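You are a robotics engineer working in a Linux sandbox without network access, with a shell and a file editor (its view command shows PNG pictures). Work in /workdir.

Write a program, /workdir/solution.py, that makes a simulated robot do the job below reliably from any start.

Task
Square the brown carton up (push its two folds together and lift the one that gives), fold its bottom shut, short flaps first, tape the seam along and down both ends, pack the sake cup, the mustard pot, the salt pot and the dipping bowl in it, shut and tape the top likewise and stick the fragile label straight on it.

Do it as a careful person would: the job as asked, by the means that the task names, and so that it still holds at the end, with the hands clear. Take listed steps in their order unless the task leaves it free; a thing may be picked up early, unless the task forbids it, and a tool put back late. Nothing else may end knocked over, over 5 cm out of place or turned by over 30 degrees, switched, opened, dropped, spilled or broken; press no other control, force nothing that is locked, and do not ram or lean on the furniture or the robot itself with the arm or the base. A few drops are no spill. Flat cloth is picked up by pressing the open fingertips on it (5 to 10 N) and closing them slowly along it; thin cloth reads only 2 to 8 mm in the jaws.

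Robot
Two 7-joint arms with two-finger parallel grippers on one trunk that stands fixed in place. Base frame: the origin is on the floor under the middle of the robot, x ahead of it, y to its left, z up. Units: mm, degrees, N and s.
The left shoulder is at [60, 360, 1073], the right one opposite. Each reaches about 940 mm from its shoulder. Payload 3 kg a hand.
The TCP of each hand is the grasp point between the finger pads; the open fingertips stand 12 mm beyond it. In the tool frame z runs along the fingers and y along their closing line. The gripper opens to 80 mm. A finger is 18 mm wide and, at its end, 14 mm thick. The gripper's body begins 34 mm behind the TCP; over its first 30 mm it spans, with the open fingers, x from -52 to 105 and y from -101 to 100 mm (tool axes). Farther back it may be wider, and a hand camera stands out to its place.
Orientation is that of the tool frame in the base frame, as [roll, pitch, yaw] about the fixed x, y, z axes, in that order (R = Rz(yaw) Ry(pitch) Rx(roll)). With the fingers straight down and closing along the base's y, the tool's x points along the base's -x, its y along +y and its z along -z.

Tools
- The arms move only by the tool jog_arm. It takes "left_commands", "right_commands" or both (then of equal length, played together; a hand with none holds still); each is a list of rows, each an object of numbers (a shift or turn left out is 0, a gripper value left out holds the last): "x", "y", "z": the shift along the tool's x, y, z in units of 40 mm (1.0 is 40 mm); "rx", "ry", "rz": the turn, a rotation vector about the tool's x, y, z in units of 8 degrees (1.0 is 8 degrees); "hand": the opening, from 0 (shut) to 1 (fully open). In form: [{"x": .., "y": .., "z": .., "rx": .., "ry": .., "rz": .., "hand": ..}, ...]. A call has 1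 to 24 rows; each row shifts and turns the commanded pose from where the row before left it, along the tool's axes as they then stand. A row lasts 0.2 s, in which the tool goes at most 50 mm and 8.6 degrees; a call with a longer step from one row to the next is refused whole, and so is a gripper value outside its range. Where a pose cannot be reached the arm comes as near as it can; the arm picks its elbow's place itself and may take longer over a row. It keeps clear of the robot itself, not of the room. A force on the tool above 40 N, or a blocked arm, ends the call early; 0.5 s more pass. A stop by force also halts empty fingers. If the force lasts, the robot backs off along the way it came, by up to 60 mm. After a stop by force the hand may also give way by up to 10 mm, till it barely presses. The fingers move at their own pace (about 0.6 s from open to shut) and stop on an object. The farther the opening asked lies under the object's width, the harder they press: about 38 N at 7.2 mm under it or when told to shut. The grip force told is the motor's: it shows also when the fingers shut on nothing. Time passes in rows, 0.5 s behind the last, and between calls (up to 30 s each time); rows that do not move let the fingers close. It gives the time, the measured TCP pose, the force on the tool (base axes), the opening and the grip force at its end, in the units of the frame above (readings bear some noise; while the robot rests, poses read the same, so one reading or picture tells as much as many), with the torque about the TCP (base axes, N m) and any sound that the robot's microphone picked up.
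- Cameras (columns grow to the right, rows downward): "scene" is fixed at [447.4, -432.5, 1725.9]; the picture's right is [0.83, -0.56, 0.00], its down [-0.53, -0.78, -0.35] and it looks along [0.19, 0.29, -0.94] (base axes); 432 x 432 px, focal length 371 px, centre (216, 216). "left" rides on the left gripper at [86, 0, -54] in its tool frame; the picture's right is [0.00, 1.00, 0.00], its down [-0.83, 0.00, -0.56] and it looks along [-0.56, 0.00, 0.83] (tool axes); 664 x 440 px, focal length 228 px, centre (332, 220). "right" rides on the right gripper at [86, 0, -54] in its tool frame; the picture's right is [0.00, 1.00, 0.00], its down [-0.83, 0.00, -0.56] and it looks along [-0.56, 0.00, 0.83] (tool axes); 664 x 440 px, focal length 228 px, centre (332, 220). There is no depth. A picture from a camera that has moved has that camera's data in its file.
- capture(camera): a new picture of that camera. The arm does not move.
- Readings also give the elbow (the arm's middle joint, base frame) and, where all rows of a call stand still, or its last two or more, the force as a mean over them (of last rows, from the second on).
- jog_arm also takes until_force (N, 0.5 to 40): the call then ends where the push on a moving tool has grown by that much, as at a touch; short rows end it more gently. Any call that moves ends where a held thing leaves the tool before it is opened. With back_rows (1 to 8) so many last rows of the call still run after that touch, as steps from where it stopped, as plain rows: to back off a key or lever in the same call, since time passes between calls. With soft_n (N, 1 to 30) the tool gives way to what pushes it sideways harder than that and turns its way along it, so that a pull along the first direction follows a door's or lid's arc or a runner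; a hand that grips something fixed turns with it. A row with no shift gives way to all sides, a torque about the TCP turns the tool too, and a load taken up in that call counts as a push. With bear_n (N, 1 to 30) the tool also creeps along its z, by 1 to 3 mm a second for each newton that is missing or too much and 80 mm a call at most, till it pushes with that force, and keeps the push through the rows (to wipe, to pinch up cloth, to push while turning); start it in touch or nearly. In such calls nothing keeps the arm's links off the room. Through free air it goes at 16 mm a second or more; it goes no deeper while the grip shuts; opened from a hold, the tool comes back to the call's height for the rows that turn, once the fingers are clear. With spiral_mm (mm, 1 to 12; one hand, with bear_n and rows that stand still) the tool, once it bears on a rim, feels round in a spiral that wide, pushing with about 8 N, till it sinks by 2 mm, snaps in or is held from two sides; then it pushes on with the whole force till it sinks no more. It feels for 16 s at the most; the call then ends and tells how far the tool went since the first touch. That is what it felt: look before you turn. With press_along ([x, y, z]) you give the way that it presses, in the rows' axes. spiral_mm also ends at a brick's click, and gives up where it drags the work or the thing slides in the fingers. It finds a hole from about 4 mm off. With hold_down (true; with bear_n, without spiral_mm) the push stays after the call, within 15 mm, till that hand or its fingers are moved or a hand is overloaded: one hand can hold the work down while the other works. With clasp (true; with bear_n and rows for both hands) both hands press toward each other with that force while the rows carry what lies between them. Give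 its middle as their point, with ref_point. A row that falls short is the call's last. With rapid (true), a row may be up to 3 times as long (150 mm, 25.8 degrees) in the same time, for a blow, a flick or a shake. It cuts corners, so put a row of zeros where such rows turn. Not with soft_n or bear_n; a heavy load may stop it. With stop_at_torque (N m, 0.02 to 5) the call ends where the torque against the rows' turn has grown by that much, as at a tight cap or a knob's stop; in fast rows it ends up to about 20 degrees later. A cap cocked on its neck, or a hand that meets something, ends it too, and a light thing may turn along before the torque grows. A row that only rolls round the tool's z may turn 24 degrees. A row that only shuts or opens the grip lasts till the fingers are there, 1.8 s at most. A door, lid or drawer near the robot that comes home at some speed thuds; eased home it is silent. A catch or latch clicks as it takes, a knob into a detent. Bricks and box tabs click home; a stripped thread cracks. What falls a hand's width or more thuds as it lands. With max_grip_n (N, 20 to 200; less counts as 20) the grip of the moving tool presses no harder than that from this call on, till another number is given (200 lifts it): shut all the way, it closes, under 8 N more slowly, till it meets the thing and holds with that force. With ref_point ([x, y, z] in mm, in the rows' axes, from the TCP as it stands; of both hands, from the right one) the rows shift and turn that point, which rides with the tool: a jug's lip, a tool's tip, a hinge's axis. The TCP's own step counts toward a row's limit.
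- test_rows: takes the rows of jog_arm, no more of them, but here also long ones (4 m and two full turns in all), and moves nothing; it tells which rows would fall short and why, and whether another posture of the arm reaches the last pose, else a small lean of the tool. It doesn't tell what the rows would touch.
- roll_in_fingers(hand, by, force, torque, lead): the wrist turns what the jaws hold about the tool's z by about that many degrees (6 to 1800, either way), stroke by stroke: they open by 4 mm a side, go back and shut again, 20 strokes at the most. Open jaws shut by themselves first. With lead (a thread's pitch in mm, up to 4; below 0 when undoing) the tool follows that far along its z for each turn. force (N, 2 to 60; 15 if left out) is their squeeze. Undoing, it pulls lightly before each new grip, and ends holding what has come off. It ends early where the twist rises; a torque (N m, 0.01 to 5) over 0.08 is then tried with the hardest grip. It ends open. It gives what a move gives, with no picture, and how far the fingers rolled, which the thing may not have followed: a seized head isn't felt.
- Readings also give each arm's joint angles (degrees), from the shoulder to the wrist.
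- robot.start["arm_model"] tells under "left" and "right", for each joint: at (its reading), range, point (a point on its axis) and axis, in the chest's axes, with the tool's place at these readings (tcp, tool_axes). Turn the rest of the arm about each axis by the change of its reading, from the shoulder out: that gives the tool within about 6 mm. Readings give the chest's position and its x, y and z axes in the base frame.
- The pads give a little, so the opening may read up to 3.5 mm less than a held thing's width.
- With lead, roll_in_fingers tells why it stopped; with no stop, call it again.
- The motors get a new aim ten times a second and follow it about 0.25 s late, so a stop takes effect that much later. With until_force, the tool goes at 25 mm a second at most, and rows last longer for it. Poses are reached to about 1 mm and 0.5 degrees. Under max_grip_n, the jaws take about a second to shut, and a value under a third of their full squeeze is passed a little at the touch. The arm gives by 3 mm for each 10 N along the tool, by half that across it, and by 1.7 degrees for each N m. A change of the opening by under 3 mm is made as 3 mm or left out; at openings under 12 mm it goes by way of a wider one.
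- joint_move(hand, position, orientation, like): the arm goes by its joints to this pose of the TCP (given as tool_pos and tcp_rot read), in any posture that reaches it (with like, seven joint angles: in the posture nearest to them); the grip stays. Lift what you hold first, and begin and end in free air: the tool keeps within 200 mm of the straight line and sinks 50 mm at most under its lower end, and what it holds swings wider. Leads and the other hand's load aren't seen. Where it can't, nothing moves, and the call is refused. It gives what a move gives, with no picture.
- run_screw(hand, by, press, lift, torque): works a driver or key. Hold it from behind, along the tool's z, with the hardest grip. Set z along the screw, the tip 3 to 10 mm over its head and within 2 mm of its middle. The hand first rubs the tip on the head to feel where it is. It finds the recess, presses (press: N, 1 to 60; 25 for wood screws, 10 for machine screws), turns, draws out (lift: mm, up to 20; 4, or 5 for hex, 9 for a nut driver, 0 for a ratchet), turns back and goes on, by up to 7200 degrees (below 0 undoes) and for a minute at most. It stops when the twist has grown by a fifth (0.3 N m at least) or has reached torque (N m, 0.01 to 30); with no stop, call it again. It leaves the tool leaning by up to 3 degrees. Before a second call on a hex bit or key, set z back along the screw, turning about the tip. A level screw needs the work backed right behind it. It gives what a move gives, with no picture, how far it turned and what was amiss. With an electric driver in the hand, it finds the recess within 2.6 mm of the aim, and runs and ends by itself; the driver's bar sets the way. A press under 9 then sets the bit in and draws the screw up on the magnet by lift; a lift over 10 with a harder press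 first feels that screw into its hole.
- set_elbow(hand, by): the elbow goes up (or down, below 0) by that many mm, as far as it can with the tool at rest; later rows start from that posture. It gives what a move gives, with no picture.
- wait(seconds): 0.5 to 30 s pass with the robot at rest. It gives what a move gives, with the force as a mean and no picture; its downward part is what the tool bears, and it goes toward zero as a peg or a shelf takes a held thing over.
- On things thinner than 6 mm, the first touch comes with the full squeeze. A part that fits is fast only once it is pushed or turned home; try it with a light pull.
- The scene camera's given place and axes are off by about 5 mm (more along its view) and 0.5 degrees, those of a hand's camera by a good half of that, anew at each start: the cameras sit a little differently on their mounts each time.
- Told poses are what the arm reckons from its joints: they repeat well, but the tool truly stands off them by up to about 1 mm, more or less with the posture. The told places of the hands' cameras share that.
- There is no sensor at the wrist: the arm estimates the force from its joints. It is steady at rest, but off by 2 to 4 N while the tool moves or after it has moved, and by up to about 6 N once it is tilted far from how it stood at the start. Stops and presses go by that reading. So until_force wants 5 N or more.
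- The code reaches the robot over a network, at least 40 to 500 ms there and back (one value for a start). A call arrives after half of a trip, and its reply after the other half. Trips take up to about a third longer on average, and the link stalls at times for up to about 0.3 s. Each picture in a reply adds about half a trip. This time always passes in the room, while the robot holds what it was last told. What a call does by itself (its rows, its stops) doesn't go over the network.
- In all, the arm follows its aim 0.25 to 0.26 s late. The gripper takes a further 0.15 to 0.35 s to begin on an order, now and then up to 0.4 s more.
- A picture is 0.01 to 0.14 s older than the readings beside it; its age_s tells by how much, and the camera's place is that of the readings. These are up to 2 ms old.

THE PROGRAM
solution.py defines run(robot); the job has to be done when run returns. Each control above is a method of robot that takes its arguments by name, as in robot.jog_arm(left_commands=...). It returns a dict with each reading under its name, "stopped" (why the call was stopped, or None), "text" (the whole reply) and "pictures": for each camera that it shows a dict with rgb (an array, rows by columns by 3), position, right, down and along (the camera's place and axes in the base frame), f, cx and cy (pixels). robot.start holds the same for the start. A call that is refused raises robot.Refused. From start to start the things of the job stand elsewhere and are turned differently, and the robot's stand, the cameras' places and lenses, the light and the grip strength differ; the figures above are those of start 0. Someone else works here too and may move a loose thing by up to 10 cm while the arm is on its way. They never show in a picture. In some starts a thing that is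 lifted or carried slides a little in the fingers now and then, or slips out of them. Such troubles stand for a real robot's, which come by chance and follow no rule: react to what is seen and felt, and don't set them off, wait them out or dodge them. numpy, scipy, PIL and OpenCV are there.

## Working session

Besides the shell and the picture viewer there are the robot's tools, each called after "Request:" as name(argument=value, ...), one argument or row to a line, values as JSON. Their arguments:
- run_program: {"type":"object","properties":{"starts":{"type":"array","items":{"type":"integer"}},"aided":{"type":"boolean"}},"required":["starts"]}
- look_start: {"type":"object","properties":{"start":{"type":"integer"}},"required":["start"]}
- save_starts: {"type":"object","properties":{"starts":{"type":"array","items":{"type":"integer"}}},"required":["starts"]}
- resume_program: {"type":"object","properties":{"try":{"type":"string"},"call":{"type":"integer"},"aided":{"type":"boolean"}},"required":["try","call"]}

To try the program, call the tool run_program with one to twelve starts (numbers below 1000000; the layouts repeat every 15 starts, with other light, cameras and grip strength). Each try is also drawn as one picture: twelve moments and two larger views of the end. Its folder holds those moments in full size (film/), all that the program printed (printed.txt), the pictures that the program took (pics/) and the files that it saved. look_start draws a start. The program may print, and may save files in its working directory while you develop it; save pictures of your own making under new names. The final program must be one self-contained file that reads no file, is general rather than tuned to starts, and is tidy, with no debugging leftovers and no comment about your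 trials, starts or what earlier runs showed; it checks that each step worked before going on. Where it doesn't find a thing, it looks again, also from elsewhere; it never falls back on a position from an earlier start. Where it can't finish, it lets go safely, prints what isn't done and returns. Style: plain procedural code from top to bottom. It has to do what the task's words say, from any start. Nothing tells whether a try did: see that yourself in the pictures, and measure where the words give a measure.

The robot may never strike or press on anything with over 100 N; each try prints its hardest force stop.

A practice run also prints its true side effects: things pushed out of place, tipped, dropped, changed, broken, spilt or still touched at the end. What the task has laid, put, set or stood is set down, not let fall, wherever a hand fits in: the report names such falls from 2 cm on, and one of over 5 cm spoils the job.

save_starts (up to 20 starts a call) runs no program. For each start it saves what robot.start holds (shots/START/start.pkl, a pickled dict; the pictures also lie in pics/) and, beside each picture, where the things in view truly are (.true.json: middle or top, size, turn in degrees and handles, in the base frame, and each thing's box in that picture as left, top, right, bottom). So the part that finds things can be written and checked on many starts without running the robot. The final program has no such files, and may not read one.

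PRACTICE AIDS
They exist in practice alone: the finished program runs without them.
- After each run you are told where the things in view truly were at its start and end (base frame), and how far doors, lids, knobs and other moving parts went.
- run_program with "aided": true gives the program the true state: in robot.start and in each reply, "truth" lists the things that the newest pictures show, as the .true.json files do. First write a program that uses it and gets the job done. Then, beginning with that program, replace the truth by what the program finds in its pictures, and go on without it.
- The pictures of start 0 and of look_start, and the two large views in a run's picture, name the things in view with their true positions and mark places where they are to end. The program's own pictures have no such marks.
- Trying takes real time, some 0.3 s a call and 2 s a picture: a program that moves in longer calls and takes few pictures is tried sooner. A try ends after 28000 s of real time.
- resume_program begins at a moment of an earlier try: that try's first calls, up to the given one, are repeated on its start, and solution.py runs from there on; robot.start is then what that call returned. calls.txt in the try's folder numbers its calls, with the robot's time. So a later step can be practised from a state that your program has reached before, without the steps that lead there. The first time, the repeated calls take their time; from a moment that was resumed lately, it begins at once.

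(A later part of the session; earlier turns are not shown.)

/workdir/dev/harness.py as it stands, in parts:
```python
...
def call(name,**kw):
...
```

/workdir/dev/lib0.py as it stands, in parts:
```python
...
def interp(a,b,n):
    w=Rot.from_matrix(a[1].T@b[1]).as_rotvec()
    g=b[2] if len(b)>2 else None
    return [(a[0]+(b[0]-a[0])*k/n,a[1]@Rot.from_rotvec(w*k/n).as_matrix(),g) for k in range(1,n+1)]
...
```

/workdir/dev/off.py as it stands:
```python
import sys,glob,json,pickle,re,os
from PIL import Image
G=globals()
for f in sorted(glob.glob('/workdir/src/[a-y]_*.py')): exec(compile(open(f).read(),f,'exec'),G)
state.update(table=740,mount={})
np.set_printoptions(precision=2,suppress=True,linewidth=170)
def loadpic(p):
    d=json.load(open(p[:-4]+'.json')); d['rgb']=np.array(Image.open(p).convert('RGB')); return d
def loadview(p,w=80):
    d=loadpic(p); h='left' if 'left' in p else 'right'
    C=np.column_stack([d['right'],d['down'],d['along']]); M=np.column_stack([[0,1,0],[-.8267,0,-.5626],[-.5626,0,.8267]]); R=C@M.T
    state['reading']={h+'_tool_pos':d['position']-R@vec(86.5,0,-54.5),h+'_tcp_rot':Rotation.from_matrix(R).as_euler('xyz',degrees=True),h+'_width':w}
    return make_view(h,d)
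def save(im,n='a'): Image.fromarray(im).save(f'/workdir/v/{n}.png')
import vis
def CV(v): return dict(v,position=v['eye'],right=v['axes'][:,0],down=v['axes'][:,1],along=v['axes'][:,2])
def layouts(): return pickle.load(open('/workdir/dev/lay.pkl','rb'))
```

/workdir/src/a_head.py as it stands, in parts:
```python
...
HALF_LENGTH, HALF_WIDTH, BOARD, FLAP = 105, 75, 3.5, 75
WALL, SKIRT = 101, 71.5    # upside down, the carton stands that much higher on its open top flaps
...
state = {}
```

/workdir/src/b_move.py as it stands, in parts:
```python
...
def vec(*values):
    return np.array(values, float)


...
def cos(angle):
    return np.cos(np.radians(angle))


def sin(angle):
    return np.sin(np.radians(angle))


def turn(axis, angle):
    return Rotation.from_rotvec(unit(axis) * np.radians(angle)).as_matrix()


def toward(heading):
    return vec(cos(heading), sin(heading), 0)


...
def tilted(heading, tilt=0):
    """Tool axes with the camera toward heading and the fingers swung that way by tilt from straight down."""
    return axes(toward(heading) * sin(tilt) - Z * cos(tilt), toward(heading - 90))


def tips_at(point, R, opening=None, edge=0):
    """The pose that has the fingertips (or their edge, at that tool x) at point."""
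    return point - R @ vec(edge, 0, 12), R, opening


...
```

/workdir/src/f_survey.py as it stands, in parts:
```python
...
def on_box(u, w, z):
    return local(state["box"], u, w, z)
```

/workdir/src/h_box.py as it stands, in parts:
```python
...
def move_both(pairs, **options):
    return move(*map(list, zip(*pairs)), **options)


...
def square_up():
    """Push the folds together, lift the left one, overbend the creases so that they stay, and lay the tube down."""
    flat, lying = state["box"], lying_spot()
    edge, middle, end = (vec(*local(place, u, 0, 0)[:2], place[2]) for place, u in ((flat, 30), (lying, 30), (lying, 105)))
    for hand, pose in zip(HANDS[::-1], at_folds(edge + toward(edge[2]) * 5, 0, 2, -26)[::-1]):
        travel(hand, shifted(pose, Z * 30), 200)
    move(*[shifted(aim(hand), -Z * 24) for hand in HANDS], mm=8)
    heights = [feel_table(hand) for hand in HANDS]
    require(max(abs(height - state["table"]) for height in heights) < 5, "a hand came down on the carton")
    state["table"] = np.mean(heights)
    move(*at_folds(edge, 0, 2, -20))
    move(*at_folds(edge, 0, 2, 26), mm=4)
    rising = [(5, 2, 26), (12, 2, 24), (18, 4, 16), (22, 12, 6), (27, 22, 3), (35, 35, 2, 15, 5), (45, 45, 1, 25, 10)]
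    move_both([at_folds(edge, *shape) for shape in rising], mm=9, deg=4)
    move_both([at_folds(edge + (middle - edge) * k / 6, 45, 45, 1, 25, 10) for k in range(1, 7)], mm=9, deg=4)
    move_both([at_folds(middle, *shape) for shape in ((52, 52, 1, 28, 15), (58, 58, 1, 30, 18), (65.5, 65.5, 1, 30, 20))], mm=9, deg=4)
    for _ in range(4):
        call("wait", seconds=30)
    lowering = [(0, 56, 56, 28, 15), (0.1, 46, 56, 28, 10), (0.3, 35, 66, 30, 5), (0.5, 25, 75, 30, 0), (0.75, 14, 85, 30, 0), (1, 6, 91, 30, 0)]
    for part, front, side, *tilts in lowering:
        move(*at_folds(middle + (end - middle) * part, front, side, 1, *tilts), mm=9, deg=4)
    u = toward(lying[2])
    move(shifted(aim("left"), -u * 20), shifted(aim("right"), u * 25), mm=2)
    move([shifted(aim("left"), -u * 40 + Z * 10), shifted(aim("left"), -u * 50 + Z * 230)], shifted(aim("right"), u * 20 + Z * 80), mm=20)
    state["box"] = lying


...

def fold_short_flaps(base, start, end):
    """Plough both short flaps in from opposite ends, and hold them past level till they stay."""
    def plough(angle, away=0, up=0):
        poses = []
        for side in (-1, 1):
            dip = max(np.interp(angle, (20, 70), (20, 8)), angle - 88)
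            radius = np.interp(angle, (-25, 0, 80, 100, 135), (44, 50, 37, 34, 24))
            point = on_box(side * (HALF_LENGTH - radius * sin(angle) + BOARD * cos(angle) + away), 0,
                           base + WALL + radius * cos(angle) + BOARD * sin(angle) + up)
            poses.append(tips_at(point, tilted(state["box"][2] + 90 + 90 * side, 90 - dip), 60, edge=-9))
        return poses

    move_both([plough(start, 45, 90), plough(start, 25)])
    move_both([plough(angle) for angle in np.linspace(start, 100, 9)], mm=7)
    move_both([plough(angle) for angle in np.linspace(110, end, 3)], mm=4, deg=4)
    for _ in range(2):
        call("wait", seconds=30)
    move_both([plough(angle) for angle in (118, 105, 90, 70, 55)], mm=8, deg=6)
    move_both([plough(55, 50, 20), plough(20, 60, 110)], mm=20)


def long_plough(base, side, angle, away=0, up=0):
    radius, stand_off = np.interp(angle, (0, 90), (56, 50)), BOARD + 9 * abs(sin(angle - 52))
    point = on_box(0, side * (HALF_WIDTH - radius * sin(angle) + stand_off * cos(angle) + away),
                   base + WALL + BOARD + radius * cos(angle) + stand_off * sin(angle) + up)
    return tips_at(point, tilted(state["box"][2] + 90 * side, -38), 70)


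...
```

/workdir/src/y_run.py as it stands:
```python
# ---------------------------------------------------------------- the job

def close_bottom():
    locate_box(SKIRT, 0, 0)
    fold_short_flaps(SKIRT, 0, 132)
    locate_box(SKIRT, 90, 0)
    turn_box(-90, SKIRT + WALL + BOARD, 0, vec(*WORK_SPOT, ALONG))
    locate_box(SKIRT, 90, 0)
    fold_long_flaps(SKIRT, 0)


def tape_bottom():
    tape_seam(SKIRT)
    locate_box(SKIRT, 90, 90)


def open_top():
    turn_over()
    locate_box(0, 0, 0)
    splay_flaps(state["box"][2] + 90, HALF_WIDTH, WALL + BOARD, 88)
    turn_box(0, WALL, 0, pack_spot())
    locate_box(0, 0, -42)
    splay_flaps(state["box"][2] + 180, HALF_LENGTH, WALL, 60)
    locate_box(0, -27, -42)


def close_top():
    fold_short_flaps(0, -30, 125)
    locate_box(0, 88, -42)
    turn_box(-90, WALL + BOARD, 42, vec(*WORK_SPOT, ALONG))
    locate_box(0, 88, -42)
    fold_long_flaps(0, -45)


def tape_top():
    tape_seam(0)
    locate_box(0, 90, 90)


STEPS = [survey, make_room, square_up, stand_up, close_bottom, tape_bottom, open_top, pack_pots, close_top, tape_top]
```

```bash
cd /workdir; ls runs; grep -l "lb\|left bottom" runs/0[0-3]*/printed.txt | head -40; grep -n "def \|wait" dev/e[4-9].py dev/e1[0-2].py | head -60
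```

```text
002_start4
003_start4
004_start13
005_start13
006_start13
007_start13
008_start13
009_start13
010_start13
011_start13
012_start13
013_start13
014_start13
015_start13
016_start13
017_start13
018_start13
019_start13
020_start13
021_start13
022_start13
023_start13
024_start13
025_start13
026_start13
027_start13
028_start13
029_start13
030_start13
031_start13
032_start13
033_start13
034_start13
035_start13
036_start13
037_start13
038_start0
039_start0
039_start1
039_start10
039_start11
039_start2
039_start3
039_start4
039_start5
039_start6
039_start7
039_start8
039_start9
040_start12
040_start13
040_start14
041_start13
042_start13
043_start13
runs/002_start4/printed.txt
runs/004_start13/printed.txt
runs/005_start13/printed.txt
runs/006_start13/printed.txt
runs/007_start13/printed.txt
runs/009_start13/printed.txt
runs/010_start13/printed.txt
runs/011_start13/printed.txt
runs/015_start13/printed.txt
runs/016_start13/printed.txt
runs/017_start13/printed.txt
runs/018_start13/printed.txt
runs/019_start13/printed.txt
runs/020_start13/printed.txt
runs/021_start13/printed.txt
runs/022_start13/printed.txt
runs/023_start13/printed.txt
runs/024_start13/printed.txt
runs/025_start13/printed.txt
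runs/026_start13/printed.txt
runs/027_start13/printed.txt
runs/028_start13/printed.txt
runs/029_start13/printed.txt
runs/030_start13/printed.txt
runs/031_start13/printed.txt
runs/032_start13/printed.txt
runs/033_start13/printed.txt
runs/034_start13/printed.txt
runs/035_start13/printed.txt
dev/e4.py:1:def lean(d,t,cam=-1):
dev/e4.py:4:def run(robot):
dev/e4.py:10:    def P(al,be,pre,tl=0,tr=0,k=0,m=0):
dev/e5.py:1:def run(robot):
dev/e5.py:3:    def fr():
dev/e5.py:7:    def F(tag):
dev/e5.py:13:    def up(a,r=55):
dev/e5.py:18:        if w: note(robot.wait(seconds=w)); F('  held')
dev/e5.py:21:    def arc(a,r=50):
dev/e5.py:28:        if w: note(robot.wait(seconds=w)); F('  held')
dev/e5.py:30:    note(robot.wait(seconds=20)); F('  later')
dev/e6.py:1:def run(robot):
dev/e6.py:5:    def probe(psi,d,x0):
dev/e7.py:1:def run(robot):
dev/e7.py:7:    def P(al,be,pre,tl=0,tr=0,k=0,m=0,sl=0):
dev/e7.py:17:    def do(*seq):
dev/e7.py:25:    note(robot.wait(seconds=20)); brief('held'); cstate()
dev/e7.py:34:    note(robot.wait(seconds=20)); cap('scene'); cstate()
dev/e8.py:1:def run(robot):
dev/e8.py:22:    def plough(a,w=0,o=70):
dev/e9.py:1:def run(robot):
dev/e9.py:5:    def R_(s): return frame(-s*U*sn(73)-Z*cs(73),x=Z)
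dev/e9.py:6:    def plough(s,a):
dev/e9.py:9:    def fold(s,ro,o,w=9,h=-2):
dev/e9.py:11:    def both(f,args,tag,**kw):
dev/e9.py:36:    def lf(s,a,r,u): return L(u,s*(75-r*sn(a)+3.5*cs(a)),3.5+r*cs(a)+3.5*sn(a))
dev/e10.py:1:def run(robot):
dev/e10.py:5:    def plough(s,a,o=60):
dev/e10.py:9:    def both(f,args,tag,**kw):
dev/e10.py:20:        if w: note(robot.wait(seconds=w)); log('held')
dev/e10.py:22:        note(robot.wait(seconds=10)); log('later')
dev/e11.py:1:def box():
dev/e11.py:5:def run(robot):
dev/e11.py:18:    def plough(s,a,o=70,r=None):
dev/e11.py:28:        if w: note(robot.wait(seconds=w)); log('held')
dev/e12.py:1:def run(robot):
dev/e12.py:16:    def pl(s,a):
dev/e12.py:19:    def pl(s,a):
dev/e12.py:22:    def lp(a):
dev/e12.py:29:    note(robot.wait(seconds=20))
```

```bash
cd /workdir; cat dev/e10.py dev/e11.py dev/e12.py; for r in 016 017 018 019; do echo == $r; grep -c . runs/${r}_start13/printed.txt; cut -c1-150 runs/${r}_start13/printed.txt | head -34; done
```

```text
def run(robot):
    begin(robot)
    U=-Y; W=X; C=A(690,-102,740); H=172.5
    L=lambda a,b,c: C+U*a+W*b+Z*(H+c)
    def plough(s,a,o=60):
        dn=max(8,a-88); R=frame(-s*U*cs(dn)-Z*sn(dn),x=Z)
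        r=np.interp(a,(0,80,100,135),(54,37,34,24))
        return tip(L(s*(105-r*sn(a)+3.5*cs(a)),0,r*cs(a)+3.5*sn(a)),R,o,off=(-9,0,12))
    def both(f,args,tag,**kw):
        go(left=[f(-1,a) for a in args],right=[f(1,a) for a in args],**kw); log(tag)
    a=plough(-1,0)
    go(left=(a[0]-U*75,a[1],60),mm=20); log('left out','left')
    go(left=[plough(-1,a) for a in (0,15,30,45,60,75,90,100)],mm=7); log('A')
    p,R=cmd('right'); go(right=[(p+Z*3,R)]+[(p+Z*3,R,40)]*3+[(p+Z*60,R,40)],mm=15); log('rel')
    a=plough(1,0)
    go(right=[(A(740,-300,1030),frame(-Z,x=X+Y),60),(a[0]+U*60+Z*30,a[1]),(a[0]+U*20,a[1])])
    go(right=[plough(1,a) for a in (0,15,30,45,60,75,90,100)],mm=7); log('B')
    for a in (110,120,128,135): both(plough,[a],f'{a}',mm=4,deg=4)
    for w in (0,30,30):
        if w: note(robot.wait(seconds=w)); log('held')
        both(plough,[120,105,90,70,55],'off',mm=8,deg=6)
        note(robot.wait(seconds=10)); log('later')
        if S['n']<20: both(plough,[70,90,105,120,135],'on',mm=5,deg=4)
    joints(); cap('left')
def box():
    T=S['T']; c=T['brown carton']; b=T['brown carton back wall']
    C=(A(*c['centre'])+A(*b['centre']))/2; C[2]=740
    return C,rot(Z,c['yaw'])@X
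def run(robot):
    begin(robot); cap('left')
    C,U=box(); W=np.cross(Z,U); H=176
    L=lambda a,b,c: C+U*a+W*b+Z*(H+c)
    p,R=cmd('right'); q,Q=cmd('left')
    go(right=[(p+U*50+Z*20,R),(p+U*70+Z*100,R)],left=[(q-U*50+Z*20,Q),(q-U*130+Z*60,Q)],mm=15); log('out','left')
    R1=frame(-Z,x=-U); g=L(30,76.75,47)
    go(right=[(A(740,-280,1050),frame(-Z,x=X+Y),40),tip(g+Z*50,R1)]); log('over','right')
    go(right=tip(g,R1),mm=12); go(right=tip(g,R1,0)); log('pinch')
    Rs=[rot(Z,a) for a in np.linspace(0,72,8)]
    go(right=[tip(C+Q@(g-C)+Z,Q@R1) for Q in Rs],mm=15,deg=5); log('yawed','left'); joints()
    p,R=cmd('right'); go(right=[(p,R,40)]*3+[(p+Z*50,R,40)],mm=15); log('rel','left')
    C,U=box(); W=np.cross(Z,U); print(C,U)
    def plough(s,a,o=70,r=None):
        dn=np.interp(a,(0,40,90),(20,25,45)); R=frame(-s*W*cs(dn)-Z*sn(dn),x=Z)
        r=r or np.interp(a,(0,90),(60,56))
        return tip(L(0,s*(75-r*sn(a)+3.5*cs(a)),r*cs(a)+3.5*sn(a)),R,o,off=(-9 if a>20 else 9,0,12))
    a=plough(-1,0); b=plough(1,0)
    go(right=[(p+Z*70-W*150,frame(-Z,x=-U+W)),(a[0]-W*50+Z*100,frame(W-Z*2,x=Z),70),(a[0]-W*30,a[1])],left=(b[0]+W*30,b[1],70)); joints(); log('ready','left')
    for a in (0,10,20,40,60,75,85,90,94):
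        go(left=plough(1,a),right=plough(-1,a),mm=6,deg=4); log(f'{a}')
    joints(); cap('left')
    for w in (0,30,30,30):
        if w: note(robot.wait(seconds=w)); log('held')
        go(left=[plough(1,a) for a in (75,60,40)],right=[plough(-1,a) for a in (75,60,40)],mm=8); log('off')
        go(left=[plough(1,a) for a in (60,75,85,94)],right=[plough(-1,a) for a in (60,75,85,94)],mm=6); log('on')
def run(robot):
    begin(robot); cap('left')
    C,U=box(); W=np.cross(Z,U); H=176
    L=lambda a,b,c: C+U*a+W*b+Z*(H+c)
    p,R=cmd('right'); q,Q=cmd('left')
    go(right=[(p+U*50+Z*20,R),(p+U*70+Z*100,R)],left=[(q-U*50+Z*20,Q),(q-U*130+Z*60,Q)],mm=15)
    R1=frame(-Z,x=-U); g=L(30,76.75,47)
    RL=lean(rot(Z,-70)@X,38)
    go(left=[(A(660,180,1020),frame(-Y*sn(60)-Z*cs(60),x=-X)),(A(680,130,1020),RL,26)]); joints()
    go(right=[(A(740,-280,1050),frame(-Z,x=X+Y),40),tip(g+Z*50,R1)])
    go(right=tip(g,R1),mm=12); go(right=tip(g,R1,0)); log('pinch')
    Rs=[rot(Z,a) for a in np.linspace(0,67,8)]
    go(right=[tip(C+Q@(g-C)+Z,Q@R1) for Q in Rs],mm=15,deg=5)
    p,R=cmd('right'); go(right=[(p,R,40)]*3+[(p+Z*50,R,40)],mm=15); log('rel','left')
    C,U=box(); W=np.cross(Z,U); print(C,U)
    def pl(s,a):
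        r=np.interp(a,(0,90),(62,52))
        return tip(L(0,s*(75-r*sn(a)+3.5*cs(a)),r*cs(a)+3.5*sn(a)),lean(-s*W,38),70,off=(-9 if a<52 else 9,0,12))
    def pl(s,a):
        R=lean(-s*W,38); r=np.interp(a,(0,90),(56,50)); n=3.5+9*abs(sn(a-52))
        return tip(L(0,s*(75-r*sn(a)+n*cs(a)),r*cs(a)+n*sn(a)),R,70)
    def lp(a):
        r=62; n=3.5
        return tip(L(-60,62-r*sn(a)+n*cs(a),r*cs(a)+n*sn(a)),RL,20,off=(9,0,12))
    a=pl(-1,0); b=pl(1,0)
    go(right=[(p+Z*70-W*150,frame(-Z,x=-U-W)),(a[0]-W*50+Z*60,a[1],70),(a[0]-W*20,a[1])]); go(left=(b[0]+W*20,b[1],70)); joints(); log('ready','left')
    for a in (0,20,40,55,70,85,96):
        go(left=pl(1,a),right=pl(-1,a),mm=6,deg=4); log(f'{a}')
    note(robot.wait(seconds=20))
    go(left=[pl(1,70),pl(1,40),lp(35)],mm=10,deg=4); log('off')
    for a in (55,70,80,90,95):
        go(left=lp(a),mm=6,deg=4); log(f'{a}')
    joints()
    p,R=cmd('right'); go(right=[(p+Z*30-W*40,R),(A(740,-440,980),DOWN)],mm=20); log('right off','right'); gstate(); log('s','scene')
    g=S['T']['red tape gun']; f=rot(Z,g['yaw'])@X; b=np.cross(Z,f)
    p=A(*g['centre'])+f*GA-b*17; R=frame(-Z,y=b)
    go(right=(p+Z*60,R,50),mm=20); go(right=(p,R),mm=15); go(right=(p,R,0)); joints()
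    go(right=(p+Z*150,R),mm=15)
    go(right=[(A(760,-380,1060),frame(-Z+W,y=U+W)),gunpose(L(150,-150,30),-U,5),gunpose(L(150,0,30),-U,5)],mm=25,deg=6); joints(); log('gun','right'); gstate(); log('s','scene'); gstate(); cap('left')
== 016
27
!! left hand out of reach, approached as far as the arm can: row 2 (row 2: the arm would meet the other arm; short by 38.0 mm and 0.0 degrees) stops s
   q [59, 31, -17, 99, 1, 27, 20] [-7, 44, 24, 84, -19, 57, -134] w 66.0 50.0 0.2 0.1
3 released: L[-1,-2,0] R[0,-2,0] C[649,-168,742]/-25/0 lw=62
   q [59, 31, -17, 99, 1, 27, 20] [-42, 44, 25, 111, 83, 74, -62] w 66.0 79.9 0.0 0.1
7 at: L[-1,-2,0] R[-6,-3,-4] C[649,-168,742]/-25/0 lw=62
8 pinch: L[-1,-2,0] R[-6,-3,-4] C[649,-168,742]/-25/0 lw=62
   q [59, 31, -17, 99, 1, 27, 20] [-38, 46, 28, 109, 87, 69, -62] w 66.0 3.4 0.1 43.1
10 half: L[-4,1,0] R[0,-4,-2] C[694,-187,816]/-55/36 bb=-9 lb=10 lw=87
   q [59, 31, -17, 99, 1, 27, 20] [-9, 19, 25, 117, 63, 7, 9] w 66.3 3.4 0.6 43.0
!! right hand out of reach, approached as far as the arm can: row 2 (row 2: the arm would meet the other arm; short by 4.0 mm and 2.0 degrees) stops s
12 up: L[-4,0,-2] R[0,-4,-2] C[700,-194,820]/-60/39 bb=-11 lb=13 lw=94
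   q [59, 31, -17, 99, 1, 27, 20] [61, 27, -51, 113, 77, 25, 17] w 66.0 3.4 0.4 42.9
!! right hand out of reach, approached as far as the arm can: row 2 (row 2: the arm would meet the other arm; short by 3.0 mm and 2.0 degrees) stops s
13 down: L[-4,0,-2] R[0,-4,-2] C[700,-194,820]/-60/39 bb=-11 lb=13 lw=94 right hand out of reach, approached as far as the arm can: row 2 (row 2: the 
15 before: L[0,1,-4] R[1,-2,-1] C[685,-164,825]/-65/44 bb=-7 lw=82
16 d40: L[-8,-8,-2] R[2,-2,-2] C[692,-147,827]/-69/44 bb=-8 lw=75 stopped in row 5 (left hand): the force on the tool passed its limit at 47 N (the re
17 d20: L[-1,-3,-5] R[-2,-2,1] C[704,-106,833]/-74/45 bb=-7 lb=-41 lt=-2 lw=55
18 d0: L[0,-3,-5] R[-2,-2,1] C[704,-106,832]/-73/44 bb=-7 lb=-41 lt=-2 lw=55
19 a15: L[0,-2,-4] R[-2,-2,1] C[704,-106,832]/-73/44 bb=-7 lb=-40 lt=-2 lw=55
20 a30: L[-3,-2,-3] R[-1,-4,0] C[710,-106,829]/-73/42 bb=-9 lb=-39 lt=-2 lw=55
21 a45: L[0,-3,-6] R[-1,-3,-1] C[718,-108,825]/-73/39 bb=-13 lb=-39 lt=-2 lw=56
22 a60: L[0,-3,-5] R[-1,-3,-1] C[718,-108,825]/-73/39 bb=-13 lb=-39 lw=56
23 a75: L[-1,-1,-3] R[0,-3,-2] C[720,-110,823]/-73/38 bb=-14 lb=-39 lw=57
24 a90: L[-2,-1,-3] R[-1,-3,-2] C[725,-116,819]/-73/35 bb=-17 lb=-43 lw=60
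25 a97: L[-1,-2,-2] R[-2,-2,-3] C[726,-118,817]/-73/35 bb=-18 lb=-45 lw=61
26 a103: L[0,-1,-4] R[-1,-2,-2] C[727,-120,817]/-73/34 bb=-18 lb=-47 lw=62
   q [9, 46, 10, 93, 95, 70, 41] [65, 33, -55, 110, 67, 22, 36] w 70.0 3.4 0.7 43.7
== 017
24
2 released: L[-1,-2,-2] R[-1,-2,0] C[650,-169,742]/-25/0 lw=62
   q [-1, 28, -4, 110, 85, 90, 42] [-25, 27, 25, 98, -13, 58, -151] w 79.9 79.9 0.0 0.0
   q [-1, 29, -4, 109, 85, 91, 42] [-44, 45, 27, 111, 82, 73, -62] w 79.9 79.9 0.1 0.1
7 at: L[-1,-2,-4] R[-4,-4,-4] lw=62
8 pinch: L[-1,-2,-4] R[-3,-3,-4] C[650,-169,742]/-25/0 lw=62
   q [-1, 29, -4, 109, 85, 91, 42] [-39, 47, 29, 109, 86, 68, -62] w 79.9 3.4 0.0 43.1
10 half: L[-2,-2,-4] R[-2,-2,-4] C[660,-154,831]/-57/44 lw=67
   q [-1, 29, -4, 109, 85, 91, 42] [-9, 19, 26, 117, 62, 7, 10] w 79.9 3.4 0.0 43.0
12 up: L[-1,-3,-4] R[1,0,-1] C[625,-42,867]/-90/88 lw=67
   q [-1, 28, -4, 109, 85, 91, 42] [27, 41, -14, 74, 10, 67, 102] w 79.9 3.4 0.0 43.0
13 down: L[-1,-3,-4] R[0,0,7] C[625,-41,866]/-90/90 lw=67
15 before: L[-1,-2,-5] R[1,1,6] C[625,-41,867]/-90/90 lw=67
16 d40: L[0,-1,-5] R[0,0,6] C[620,-54,867]/-90/90 lw=72
17 d20: L[0,-2,-4] R[2,0,6] C[615,-75,867]/-90/90 lb=3 lw=80
18 d0: L[-1,-1,-4] R[1,1,6] C[613,-95,867]/-90/90 lb=5 lw=88
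19 a15: L[0,1,-2] R[1,-1,6] C[613,-101,866]/-90/90 lb=11 lw=90
20 a30: L[0,1,1] R[1,-1,6] C[613,-102,866]/-90/90 lb=25 lw=91
21 a45: L[0,-1,1] R[1,-1,6] C[613,-102,866]/-90/90 lb=40 lw=91
22 a60: L[0,2,0] R[0,-2,7] C[613,-102,866]/-90/90 lb=55 lw=91
23 a75: L[0,0,1] R[0,-2,7] C[613,-102,866]/-90/90 lb=70 lw=91
24 a90: L[-1,0,2] R[1,-1,6] C[613,-102,866]/-90/90 lb=84 lw=91
25 a97: L[0,-1,1] R[1,-1,6] C[613,-102,866]/-90/90 lb=92 lw=91
26 a103: L[-2,-1,7] R[2,-1,6] C[613,-102,866]/-90/90 lb=92 lw=91
   q [13, 45, 5, 93, 97, 73, 41] [27, 41, -14, 73, 10, 67, 103] w 70.0 3.4 0.4 42.8
== 018
26
2 shift: L[-2,-2,4] R[3,-2,6] C[615,-101,866]/-91/90 bt=2 lb=92 lw=91
3 press: L[-6,-1,18] R[5,-2,5] C[615,-101,866]/-91/90 bt=2 lb=93 lw=91
4 rel: L[-1,-2,17] R[-1,-1,0] C[617,-101,866]/-91/90 bt=3 ft=-2 lb=93 lw=91
   q [14, 51, 3, 83, 96, 73, 46] [20, 35, -34, 111, 92, 106, 37] w 20.7 79.9 1.3 0.0
6 B: L[-1,-2,17] R[-3,-2,4] C[622,-101,866]/-87/90 bt=3 lb=93 lw=87 rb=92
7 rolled: L[-4,-1,18] R[-2,-5,5] C[613,-101,866]/-92/90 bt=2 lb=93 lw=92 rb=83
8 N0: L[1,-3,17] R[-7,-3,6] C[620,-101,866]/-89/90 bt=3 lb=93 lw=89 rb=82
9 N15: L[6,-3,15] R[-13,-4,8] C[627,-102,866]/-86/90 bt=5 ft=-3 lb=93 lw=87 rb=82
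10 N30: L[7,-4,14] R[-12,-4,8] C[634,-106,866]/-83/90 bt=6 ft=-3 lb=93 lw=87 rb=82
11 N45: L[10,-4,15] R[-13,-4,8] C[640,-109,866]/-80/90 bt=7 ft=-4 lb=93 lw=87 rb=82
12 N60: L[9,-4,16] R[-12,-2,8] C[643,-111,866]/-79/90 bt=8 ft=-5 lb=93 lw=87 rb=83
13 N75: L[3,-1,16] R[-7,-3,7] C[642,-111,866]/-79/90 bt=7 fb=4 ft=-4 lb=93 lw=87 rb=83
14 N90: L[6,-2,15] R[-10,-3,10] C[643,-111,866]/-79/90 bt=8 fb=3 ft=-4 lb=93 lw=87 rb=84
   q [14, 51, 3, 83, 96, 72, 46] [21, 46, -29, 99, 100, 102, 42] w 20.1 79.9 0.2 0.8
18 out: L[-2,0,18] R[-5,-2,-4] C[641,-112,866]/-79/90 bt=6 ft=-3 lb=93 lw=87 rb=47
20 over: L[-2,-1,17] R[0,-2,1] C[641,-112,866]/-79/90 bt=6 ft=-3 lb=93 lw=87 rb=47
22 pinch: L[-2,-2,18] R[1,0,4] C[633,-113,866]/-83/90 bb=-2 bt=5 ft=-2 lb=93 lw=91 rb=52
25 left out: L[-1,-2,-5] R[0,-1,1] C[633,-106,866]/-81/90 bt=2 lb=62 lw=87 rb=47
27 yawed: L[-2,-2,-5] R[0,-1,1] C[646,-114,866]/-77/90 bt=2 lb=61 lw=87 rb=47
   q [1, 42, -4, 92, 87, 89, 45] [51, 54, -45, 64, 36, 75, 35] w 20.4 0.0 0.0 33.4
28 rel: L[-2,-2,-5] R[0,-3,0] C[646,-114,866]/-77/90 bt=2 lb=61 lw=87 rb=47
   q [1, 42, -4, 92, 87, 89, 45] [41, 18, -30, 116, 54, 41, -91] w 20.4 59.8 0.1 0.0
!! left hand out of reach, approached as far as the arm can: row 10 (row 10: joint 7 at its end (1 is at the shoulder); short by 5.0 mm and 6.0 degree
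30 FAILED: L[0,-4,-4] R[-1,-1,-3] C[600,-137,866]/-77/90 fb=-2 lb=56 lw=86 rb=47 left hand out of reach, approached as far as the arm can: row 10 (row
   q [27, 28, -17, 106, 90, 53, 119] [41, 18, -30, 116, 53, 41, -91] w 50.3 59.8 0.0 0.0
stopped
== 019
10
2 left out: L[-1,-2,-4] R[1,-1,6] C[613,-91,866]/-90/90 lb=50 lw=86
3 rel: L[-1,-2,-4] R[-1,-1,-1] C[613,-91,866]/-90/90 lb=50 lw=86
   q [15, 28, 1, 110, 89, 67, 45] [26, 31, -38, 112, 86, 95, 40] w 79.9 79.9 0.1 0.1
5 90: L[0,10,16] R[-2,-16,12] C[613,-84,866]/-87/90 bb=-3 lb=81 lw=93 rb=17
6 98: L[-1,11,21] R[-2,-18,14] C[613,-84,866]/-87/90 bb=-3 lb=83 lw=93 rb=17
7 rolled: L[-9,14,15] R[-3,-20,15] C[594,-86,894]/-86/104 bt=-40 fb=2 lb=93 lw=92 rb=15
8 o70: L[-18,18,26] R[2,-21,12] C[598,-86,897]/-86/105 bt=-43 fb=2 lb=93 lw=92 rb=15
9 FAILED: L[-2,2,6] R[-4,-8,0] C[609,-86,895]/-85/103 bt=-32 fb=2 lb=91 lw=91 rb=8 stopped in row 2 (left hand): the force on the tool passed its limi
   q [17, 35, 1, 100, 85, 72, 72] [26, 37, -34, 106, 87, 98, 68] w 79.9 60.2 0.1 0.1
stopped
```

```bash
cd /workdir; for r in 020 021 022 023; do echo == $r; grep -v '^   q' runs/${r}_start13/printed.txt | cut -c1-110 | head -24; done
```

```text
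== 020
2 left out: L[1,-1,-5] R[1,1,6] C[625,-40,866]/-90/90 lw=66
3 0: L[-2,-1,-5] R[1,0,6] C[613,-102,867]/-90/90 lb=5 lw=91
4 A30: L[0,0,2] R[2,-1,6] C[613,-105,866]/-90/90 lb=26 lw=92
5 A90: L[0,-1,1] R[1,-1,6] C[613,-105,866]/-90/90 ft=2 lb=84 lw=92
6 A100: L[0,-1,0] R[1,-1,6] C[613,-105,866]/-90/90 lb=94 lw=92
7 A110: L[0,0,1] R[1,-1,6] C[613,-105,866]/-90/90 lb=104 lw=92
8 rel: L[0,0,1] R[0,-2,0] C[615,-105,866]/-89/90 lb=105 lw=91
10 B30: L[1,1,0] R[-6,-5,2] C[622,-104,866]/-86/90 lb=105 lw=87 rb=29
11 B90: L[0,1,0] R[-4,-2,1] C[622,-104,866]/-86/90 lb=105 lw=87 rb=90
12 B100: L[0,1,0] R[-4,-1,1] C[622,-104,866]/-86/90 lb=105 lw=87 rb=101
13 rolled: L[-2,-5,-3] R[0,0,6] C[611,-105,866]/-86/90 fb=6 lb=94 lw=88 rb=94
14 o70: L[-1,-4,0] R[-2,-1,8] C[614,-104,866]/-88/90 fb=9 lb=93 lw=90 rb=93
15 o60: L[-1,-3,0] R[-4,-1,10] C[620,-104,866]/-90/90 fb=10 lb=93 lw=92 rb=93
16 o50: L[-1,-3,2] R[-5,-1,9] C[630,-104,866]/-90/90 fb=12 lb=93 lw=91 rb=93
17 o40: L[-2,-1,3] R[-4,-2,9] C[638,-104,866]/-90/90 fb=14 lb=92 lw=91 rb=92
18 o30: L[-2,-1,2] R[-6,-4,11] C[648,-104,866]/-90/90 fb=14 lb=93 lw=92 rb=92
19 on: L[1,-4,-2] R[-5,-1,5] C[680,-103,866]/-91/90 fb=2 ft=-4 lb=95 lw=91 rb=98
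20 flat: L[1,-3,-1] R[-2,0,2] C[680,-103,866]/-91/90 fb=2 lb=95 lw=90 rb=100
22 out: L[-1,-1,-4] R[-4,-2,-5] C[679,-106,866]/-91/90 fb=2 lb=75 lw=88 rb=56
24 over: L[0,-2,-5] R[0,-2,-1] C[679,-106,866]/-91/90 bt=5 fb=2 lb=75 lw=88 rb=56
26 pinch: L[1,-2,-4] R[0,-1,1] C[679,-106,866]/-91/90 bt=5 fb=2 lb=75 lw=88 rb=56
28 yawed: L[1,-2,-4] R[0,-2,0] C[679,-106,866]/-91/90 fb=2 lb=75 lw=88 rb=56
29 rel: L[1,-2,-4] R[1,-1,2] C[679,-106,866]/-91/90 fb=2 lb=75 lw=88 rb=56
!! left hand out of reach, approached as far as the arm can: row 9 (row 9: joint 7 at its end (1 is at the sho
== 021
2 left out: L[-1,-3,-5] R[1,0,6] C[625,-40,866]/-90/90 lw=66
3 A: L[1,-2,-1] R[2,0,5] C[613,-102,866]/-90/90 lb=96 lw=90
4 rel: L[1,-2,-1] R[0,-1,0] C[613,-102,866]/-90/90 lb=97 lw=90
6 B: L[0,-1,-1] R[-4,-1,6] C[614,-92,866]/-89/90 lb=96 lw=89 rb=100
7 110: L[-2,-3,-1] R[-4,1,5] C[612,-94,866]/-88/90 lb=103 lw=88 rb=110
8 120: L[0,-1,0] R[-3,1,4] C[611,-97,866]/-88/90 lb=113 lw=87 rb=119
9 128: L[-2,0,2] R[-2,0,2] C[611,-101,866]/-87/90 lb=120 lw=87 rb=127
10 135: L[0,3,1] R[-3,-2,4] C[612,-103,868]/-87/90 lb=132 lw=87 rb=129
11 off: L[-1,-4,-6] R[-4,-2,-4] C[612,-103,866]/-87/90 lb=70 lw=87 rb=88
12 later: L[-2,-4,-6] R[-4,-3,-4] C[612,-103,866]/-87/90 lb=70 lw=87 rb=88
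13 on: L[-3,2,1] R[-2,0,6] C[613,-104,869]/-87/90 lb=134 lw=87 rb=128
14 held: L[-1,1,0] R[-2,-2,7] C[612,-104,869]/-87/90 lb=134 lw=87 rb=130
15 off: L[0,-1,-5] R[-4,-2,-4] C[613,-104,866]/-87/90 lb=82 lw=87 rb=85
16 later: L[0,-1,-5] R[-4,-2,-4] C[613,-104,866]/-87/90 lb=82 lw=87 rb=85
17 on: L[-2,-2,0] R[-2,-1,11] C[614,-106,870]/-87/90 lb=136 lw=87 rb=138
18 held: L[-2,-3,0] R[-2,-3,11] C[613,-106,870]/-87/90 lb=136 lw=87 rb=140
19 off: L[0,-1,-5] R[-4,-2,-4] C[614,-104,866]/-87/90 lb=94 lw=87 rb=96
20 later: L[0,-1,-5] R[-4,-2,-4] C[614,-104,866]/-87/90 lb=94 lw=87 rb=96
== 022
3 out: L[-1,-4,-5] R[-2,-2,-4] C[614,-104,866]/-87/90 lb=94 lw=87 rb=96
5 over: L[0,-3,-4] R[1,-2,0] C[614,-104,866]/-87/90 lb=94 lw=87 rb=96
7 pinch: L[0,-3,-4] R[0,0,2] C[613,-105,866]/-87/90 lb=93 lw=87 rb=95
9 yawed: L[0,-3,-4] R[0,0,1] C[668,-177,866]/-15/89 lb=87 lw=87 rb=91
11 rel: L[0,-3,-5] R[0,-1,0] C[669,-175,866]/-15/90 lb=87 lw=87 rb=91
[ 692. -102.  740.] [ 0.96592583 -0.25881905  0.        ]
13 ready: L[-1,-2,-4] R[-3,-1,-3] C[669,-175,866]/-15/90 lb=87 lw=87 rb=91
14 0: L[-1,-1,-4] R[-3,-3,-2] C[669,-176,866]/-15/90 lb=87 lw=87 rb=91
15 10: L[1,3,-4] R[-5,-5,-2] C[669,-176,866]/-15/90 bb=9 fb=9 lb=87 lw=88 rb=87
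16 20: L[1,5,-1] R[-5,-8,0] C[669,-176,866]/-15/90 bb=16 fb=17 lb=88 lw=88 rb=88
17 40: L[1,8,-3] R[-6,-9,-4] C[665,-170,872]/-15/90 bb=45 fb=39 lb=88 lw=87 rb=89
18 60: L[0,3,0] R[-2,-7,1] C[671,-169,866]/-15/90 bb=60 fb=54 lb=89 lw=87 rb=89
19 75: L[1,2,0] R[-2,-4,2] C[670,-169,866]/-15/90 bb=73 fb=71 lb=89 lw=87 rb=89
20 85: L[0,7,1] R[-3,-9,3] C[670,-169,866]/-15/90 bb=81 fb=80 lb=89 lw=87 rb=90
21 90: L[1,12,2] R[-4,-12,3] C[670,-169,866]/-15/90 bb=85 fb=85 lb=90 lw=87 rb=90
22 94: L[3,11,2] R[-5,-13,3] C[670,-169,866]/-15/90 bb=89 fb=90 lb=90 lw=87 rb=90
24 off: L[-2,-2,-3] R[-3,-1,-4] C[669,-170,866]/-15/90 bb=46 fb=46 lb=89 lw=87 rb=89
25 on: L[1,13,2] R[-6,-15,3] C[669,-170,866]/-15/90 bb=89 fb=90 lb=90 lw=87 rb=90
26 held: L[1,13,3] R[-6,-15,2] C[669,-170,866]/-15/90 bb=89 fb=90 lb=90 lw=87 rb=90
27 off: L[-2,-2,-4] R[-4,-2,-3] C[670,-170,866]/-15/90 bb=53 fb=53 lb=89 lw=87 rb=89
28 on: L[4,11,1] R[-6,-15,2] C[670,-171,866]/-15/90 bb=89 fb=90 lb=90 lw=87 rb=90
29 held: L[4,11,1] R[-6,-15,3] C[670,-171,866]/-15/90 bb=89 fb=90 lb=90 lw=87 rb=90
30 off: L[-2,-1,-4] R[-4,-2,-3] C[669,-172,866]/-14/90 bb=53 fb=53 lb=89 lw=87 rb=89
31 on: L[2,12,4] R[-5,-15,3] C[669,-172,866]/-15/90 bb=88 fb=90 lb=90 lw=87 rb=90
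== 023
6 pinch: L[-2,-2,-3] R[0,-2,0] C[613,-105,866]/-87/90 lb=93 lw=87 rb=95
9 rel: L[-1,-2,-3] R[1,-2,0] C[662,-173,866]/-20/90 lb=93 lw=87 rb=93
[ 691. -102.  740.] [ 0.93969262 -0.34202014  0.        ]
12 ready: L[0,-2,0] R[-1,-2,-1] C[662,-173,866]/-20/90 lb=93 lw=87 rb=93
13 0: L[-1,-1,0] R[-2,-3,-2] C[662,-174,866]/-20/90 lb=92 lw=87 rb=89
14 20: L[2,4,-1] R[-3,-7,-1] C[660,-173,866]/-19/88 bb=16 fb=22 lb=88 lw=88 rb=88
15 40: L[3,4,-2] R[-3,-8,-1] C[658,-176,866]/-19/87 bb=34 fb=48 lb=88 lw=89 rb=87
16 55: L[-2,1,0] R[0,-3,0] C[672,-221,866]/-1/90 bb=23 fb=67 ft=2 lb=89 lw=87 rb=88
17 70: L[2,1,2] R[-6,-3,8] C[673,-237,866]/2/90 bb=18 fb=46 ft=3 lb=88 lw=88 rb=88
18 N: L[1,-1,-1] R[-9,-2,39] C[673,-237,866]/2/90 bb=21 fb=53 ft=3 lb=88 lw=88 rb=87
19 80: L[5,2,5] R[-8,-6,36] C[673,-238,866]/1/90 bb=23 fb=54 ft=3 lb=88 lw=89 rb=86
20 90: L[7,6,13] R[-8,-10,35] C[673,-240,866]/1/90 bb=24 fb=55 ft=4 lb=88 lw=89 rb=87
21 94: L[4,8,20] R[-7,-10,34] C[673,-240,866]/1/90 bb=24 fb=55 ft=4 lb=88 lw=89 rb=87
23 right off: L[-1,-4,-2] R[2,0,1] C[664,-314,854]/-40/65 bb=15 fb=26 ft=2 lb=87 lw=88 rb=86
       {'name': 'red tape gun', 'centre': [821.0, -478.0, 769.0], 'size': [307.0, 125.0, 58.0], 'yaw': 1.0, 't
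24 s: L[-1,-4,-2] R[2,0,1] C[664,-314,854]/-40/65 bb=15 fb=26 ft=2 lb=87 lw=88 rb=86
31 gun: L[-2,-3,-2] R[-5,-5,-9] C[800,-134,866]/-6/90 bb=15 fb=27 lb=87 lw=88 rb=86
       {'name': 'red tape gun', 'centre': [866.0, -169.0, 1090.0], 'size': [307.0, 125.0, 58.0], 'yaw': -20.0,
32 s: L[-2,-3,-2] R[-5,-5,-9] C[800,-134,866]/-6/90 bb=15 fb=27 lb=87 lw=88 rb=86
       {'name': 'red tape gun', 'centre': [866.0, -169.0, 1090.0], 'size': [307.0, 125.0, 58.0], 'yaw': -20.0,
```

```bash
cd /workdir; sed -n 13,32p dev/e5.py; grep -l "held" runs/0[01]*/printed.txt; f=$(grep -l "  held" runs/0[01]*/printed.txt | tail -1); cut -c1-100 $f | head -50
```

```text
    def up(a,r=55):
        d=-v*cs(a)+Z*sn(a); n=-Z*cs(a)-v*sn(a)
        return tip(L(40,-3.5,153.5)+d*r,RR,off=(-9*np.clip((80-a)/20,-1,1)-4*max(0,1-a/30),0,12))
    for top,w in ((60,0),(90,0),(90,0),(90,20),(110,0)):
        go(right=[up(a) for a in np.linspace(0,top,7)],mm=12); F(f'out{top}')
        if w: note(robot.wait(seconds=w)); F('  held')
        go(right=[up(a) for a in np.linspace(top,10,5)],mm=20); u,v,L=fr(); F('  rel')
    RR=lean(v,86)
    def arc(a,r=50):
        r=r-15*np.clip((a-90)/50,0,1)
        d=-v*cs(a)-u*sn(a); n=u*cs(a)-v*sn(a)
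        return tip(L(105,0,106)+d*r+n*3.5+u*14*np.clip((90-a)/15,-1,1),RR)
    go(right=[tip(L(40,-110,106),RR),tip(L(140,-110,106),RR),tip(L(140,-55,106),RR)],mm=25);u,v,L=fr()
    for top,w in ((90,0),(110,0),(135,0),(160,0),(160,10)):
        go(right=[arc(a) for a in np.linspace(0,top,12)],mm=12); F(f'in{top}')
        if w: note(robot.wait(seconds=w)); F('  held')
        go(right=[arc(a) for a in np.linspace(top,10,8)],mm=20); u,v,L=fr(); F('  rel')
    note(robot.wait(seconds=20)); F('  later')
runs/012_start13/printed.txt
runs/013_start13/printed.txt
runs/015_start13/printed.txt
4 at l:(0.7,-2.2,23.0) r:(-2.8,-3.4,-4.1) [650.0, -169.0, 742.0] -25.0 bbf 0.0 rbf 0.1 lw 89.7 
5 out60 l:(-0.1,4.3,27.1) r:(-1.2,-11.9,-12.4) [653.0, -165.0, 746.0] -22.0 bbf -45.3 rbf 0.1 lw 88.
7   rel l:(-0.7,1.9,25.5) r:(-2.6,-3.4,-4.8) [654.0, -165.0, 742.0] -22.0 bbf -20.1 rbf 0.1 lw 90.4 
8 out90 l:(-8.2,6.4,24.5) r:(3.4,-7.3,-12.2) [676.0, -143.0, 743.0] -3.0 bbf -67.1 rbf 0.1 lw 92.5 
10   rel l:(-0.8,5.6,23.3) r:(-4.1,-1.8,-4.3) [676.0, -144.0, 742.0] -3.0 bbf -31.6 rbf 0.1 lw 92.5 
11 out90 l:(-3.2,8.2,23.8) r:(-1.2,-6.6,-8.5) [680.0, -135.0, 743.0] 3.0 bbf -87.2 rbf 0.1 lw 92.4 
13   rel l:(-1.2,7.7,24.2) r:(-4.9,-1.8,-3.3) [681.0, -136.0, 742.0] 3.0 bbf -42.4 rbf 0.1 lw 93.0 
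14 out90 l:(-2.9,9.0,25.3) r:(-2.6,-7.8,-10.8) [682.0, -132.0, 743.0] 5.0 bbf -91.7 rbf 0.1 lw 92.6 
15   held l:(-2.8,6.7,24.4) r:(-2.9,-7.5,-8.4) [682.0, -133.0, 742.0] 5.0 bbf -92.7 rbf 0.1 lw 93.6 
17   rel l:(-2.3,5.3,24.8) r:(-5.0,-2.3,-3.9) [683.0, -134.0, 742.0] 4.0 bbf -53.7 rbf 0.1 lw 93.8 
18 out110 l:(-6.3,12.6,25.7) r:(0.8,-18.5,-9.7) [685.0, -128.0, 742.0] 8.0 bbf -102.0 rbf 0.1 lw 94.
20   rel l:(-2.5,7.3,24.5) r:(-4.3,-1.8,-4.2) [685.0, -129.0, 742.0] 7.0 bbf -56.1 rbf 0.1 lw 94.5 
!! right hand out of reach, approached as far as the arm can: row 8 (row 8: the arm is stretched; sh
!! right hand out of reach, approached as far as the arm can: row 3 (row 3: joint 2 at its end (1 is
23 in90 l:(-2.2,6.3,24.2) r:(-2.6,-1.8,-2.8) [686.0, -130.0, 742.0] 7.0 bbf -56.1 rbf 0.1 lw 94.7 
!! right hand out of reach, approached as far as the arm can: row 12 (row 12: the arm is stretched; 
25   rel l:(-4.0,2.5,23.3) r:(-4.7,-0.8,-4.1) [687.0, -115.0, 742.0] 16.0 bbf -56.0 rbf 4.3 lw 96.9 
!! right hand out of reach, approached as far as the arm can: row 1 (row 1: the arm is stretched; sh
26 in110 l:(-3.9,2.7,23.8) r:(-5.1,-0.6,-4.6) [687.0, -115.0, 742.0] 16.0 bbf -56.0 rbf 4.3 lw 96.9 
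!! right hand out of reach, approached as far as the arm can: row 12 (row 12: the arm is stretched; 
28   rel l:(-4.7,2.5,22.0) r:(-3.6,-2.6,-3.3) [689.0, -98.0, 742.0] 24.0 bbf -55.9 rbf 1.8 lw 100.2 
!! right hand out of reach, approached as far as the arm can: row 1 (row 1: the arm is stretched; sh
29 in135 l:(-4.6,2.4,21.8) r:(-3.4,-3.0,-3.8) [689.0, -98.0, 742.0] 24.0 bbf -55.9 rbf 1.8 lw 100.2 
!! right hand out of reach, approached as far as the arm can: row 12 (row 12: the arm is stretched; 
31   rel l:(-6.1,2.7,17.7) r:(-3.8,-0.0,-2.5) [692.0, -77.0, 742.0] 35.0 bbf -55.8 rbf 4.6 lw 103.9 
!! right hand out of reach, approached as far as the arm can: row 1 (row 1: the arm is stretched; sh
32 in160 l:(-6.3,2.9,17.9) r:(-3.5,0.5,-2.8) [692.0, -77.0, 742.0] 35.0 bbf -55.8 rbf 4.6 lw 104.0 
!! right hand out of reach, approached as far as the arm can: row 13 (row 13: the arm is stretched; 
34   rel l:(-7.1,2.1,12.6) r:(-3.8,1.8,-1.5) [690.0, -53.0, 742.0] 47.0 bbf -55.8 rbf 1.5 lw 108.0 
!! right hand out of reach, approached as far as the arm can: row 1 (row 1: joint 2 at its end (1 is
35 in160 l:(-7.4,1.9,12.9) r:(-3.6,1.2,-3.0) [690.0, -53.0, 742.0] 47.0 bbf -55.8 rbf 1.5 lw 108.1 
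36   held l:(-7.2,0.4,12.3) r:(-4.1,1.4,-2.9) [691.0, -53.0, 742.0] 47.0 bbf -55.8 rbf 1.5 lw 108.3 
!! right hand out of reach, approached as far as the arm can: row 13 (row 13: joint 2 at its end (1 
38   rel l:(-3.2,-0.8,0.8) r:(-4.3,0.9,-2.3) [689.0, -3.0, 742.0] 49.0 bbf -55.6 rbf 1.6 lw 116.0 
39   later l:(-3.5,-0.5,0.9) r:(-4.2,1.4,-2.3) [689.0, -3.0, 742.0] 49.0 bbf -55.6 rbf 1.6 lw 116.0 
```

```bash
cd /workdir; python3 - <<'E'
p='src/h_box.py'; s=open(p).read()
a=s.index('def fold_short_flaps'); b=s.index('def long_plough')
s=s[:a]+'''def fold_short_flaps(base, start, end):
    """Plough both short flaps in with one finger each, and hold them far past level, since they spring back."""
    def plough(angle, away=0, up=0):
        radius, stand_off = np.interp(angle, (0, 50), (50, 36)), BOARD + 14 * max(cos(angle + 25), 0)
        poses = []
        for side in (-1, 1):
            R = turn(toward(state["box"][2] + 90), 25 * side) @ tilted(state["box"][2] - 90)
            pad = on_box(side * (HALF_LENGTH - radius * sin(angle) + stand_off * cos(angle) + away), 0,
                         base + WALL + radius * cos(angle) + stand_off * sin(angle) + up)
            poses.append(tips_at(pad - R[:, 1] * side * 40, R, 80))
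        return poses

    move_both([plough(start, 25, 80), plough(start, 25)])
    move_both([plough(angle) for angle in np.linspace(start, end, 14)], mm=6)
    call("wait", seconds=25)
    move_both([plough(130), plough(110), plough(85), plough(60), plough(40, 0, 100)], mm=12)


'''+s[b:]
s=s.replace('''(65.5, 65.5, 1, 30, 20))], mm=9, deg=4)
    for _ in range(4):
        call("wait", seconds=30)''','''(67, 67, 1, 30, 20))], mm=9, deg=4)
    call("wait", seconds=30)''')
open(p,'w').write(s)
p='src/y_run.py'; s=open(p).read()
s=s.replace("(SKIRT, 0, 132)","(SKIRT, 0, 155)").replace("(0, -30, 125)","(0, -30, 155)")
open(p,'w').write(s)
E
cd dev; python3 -c "
from off import *
state['box']=vec(672,-180,-90)
for side in (-1,1):
    R = turn(toward(0), 25 * side) @ tilted(-180); print(side,on_box(side*105,0,0),R[:,2],-R[:,1]*side)
"; ./build from=043:close_bottom
```

```text
-1 [672. -75. 740.] [ 0.   -0.42 -0.91] [-0.    0.91 -0.42]
1 [ 672. -285.  740.] [ 0.    0.42 -0.91] [ 0.   -0.91 -0.42]
resume 043_start13 call 53
built 1167
```

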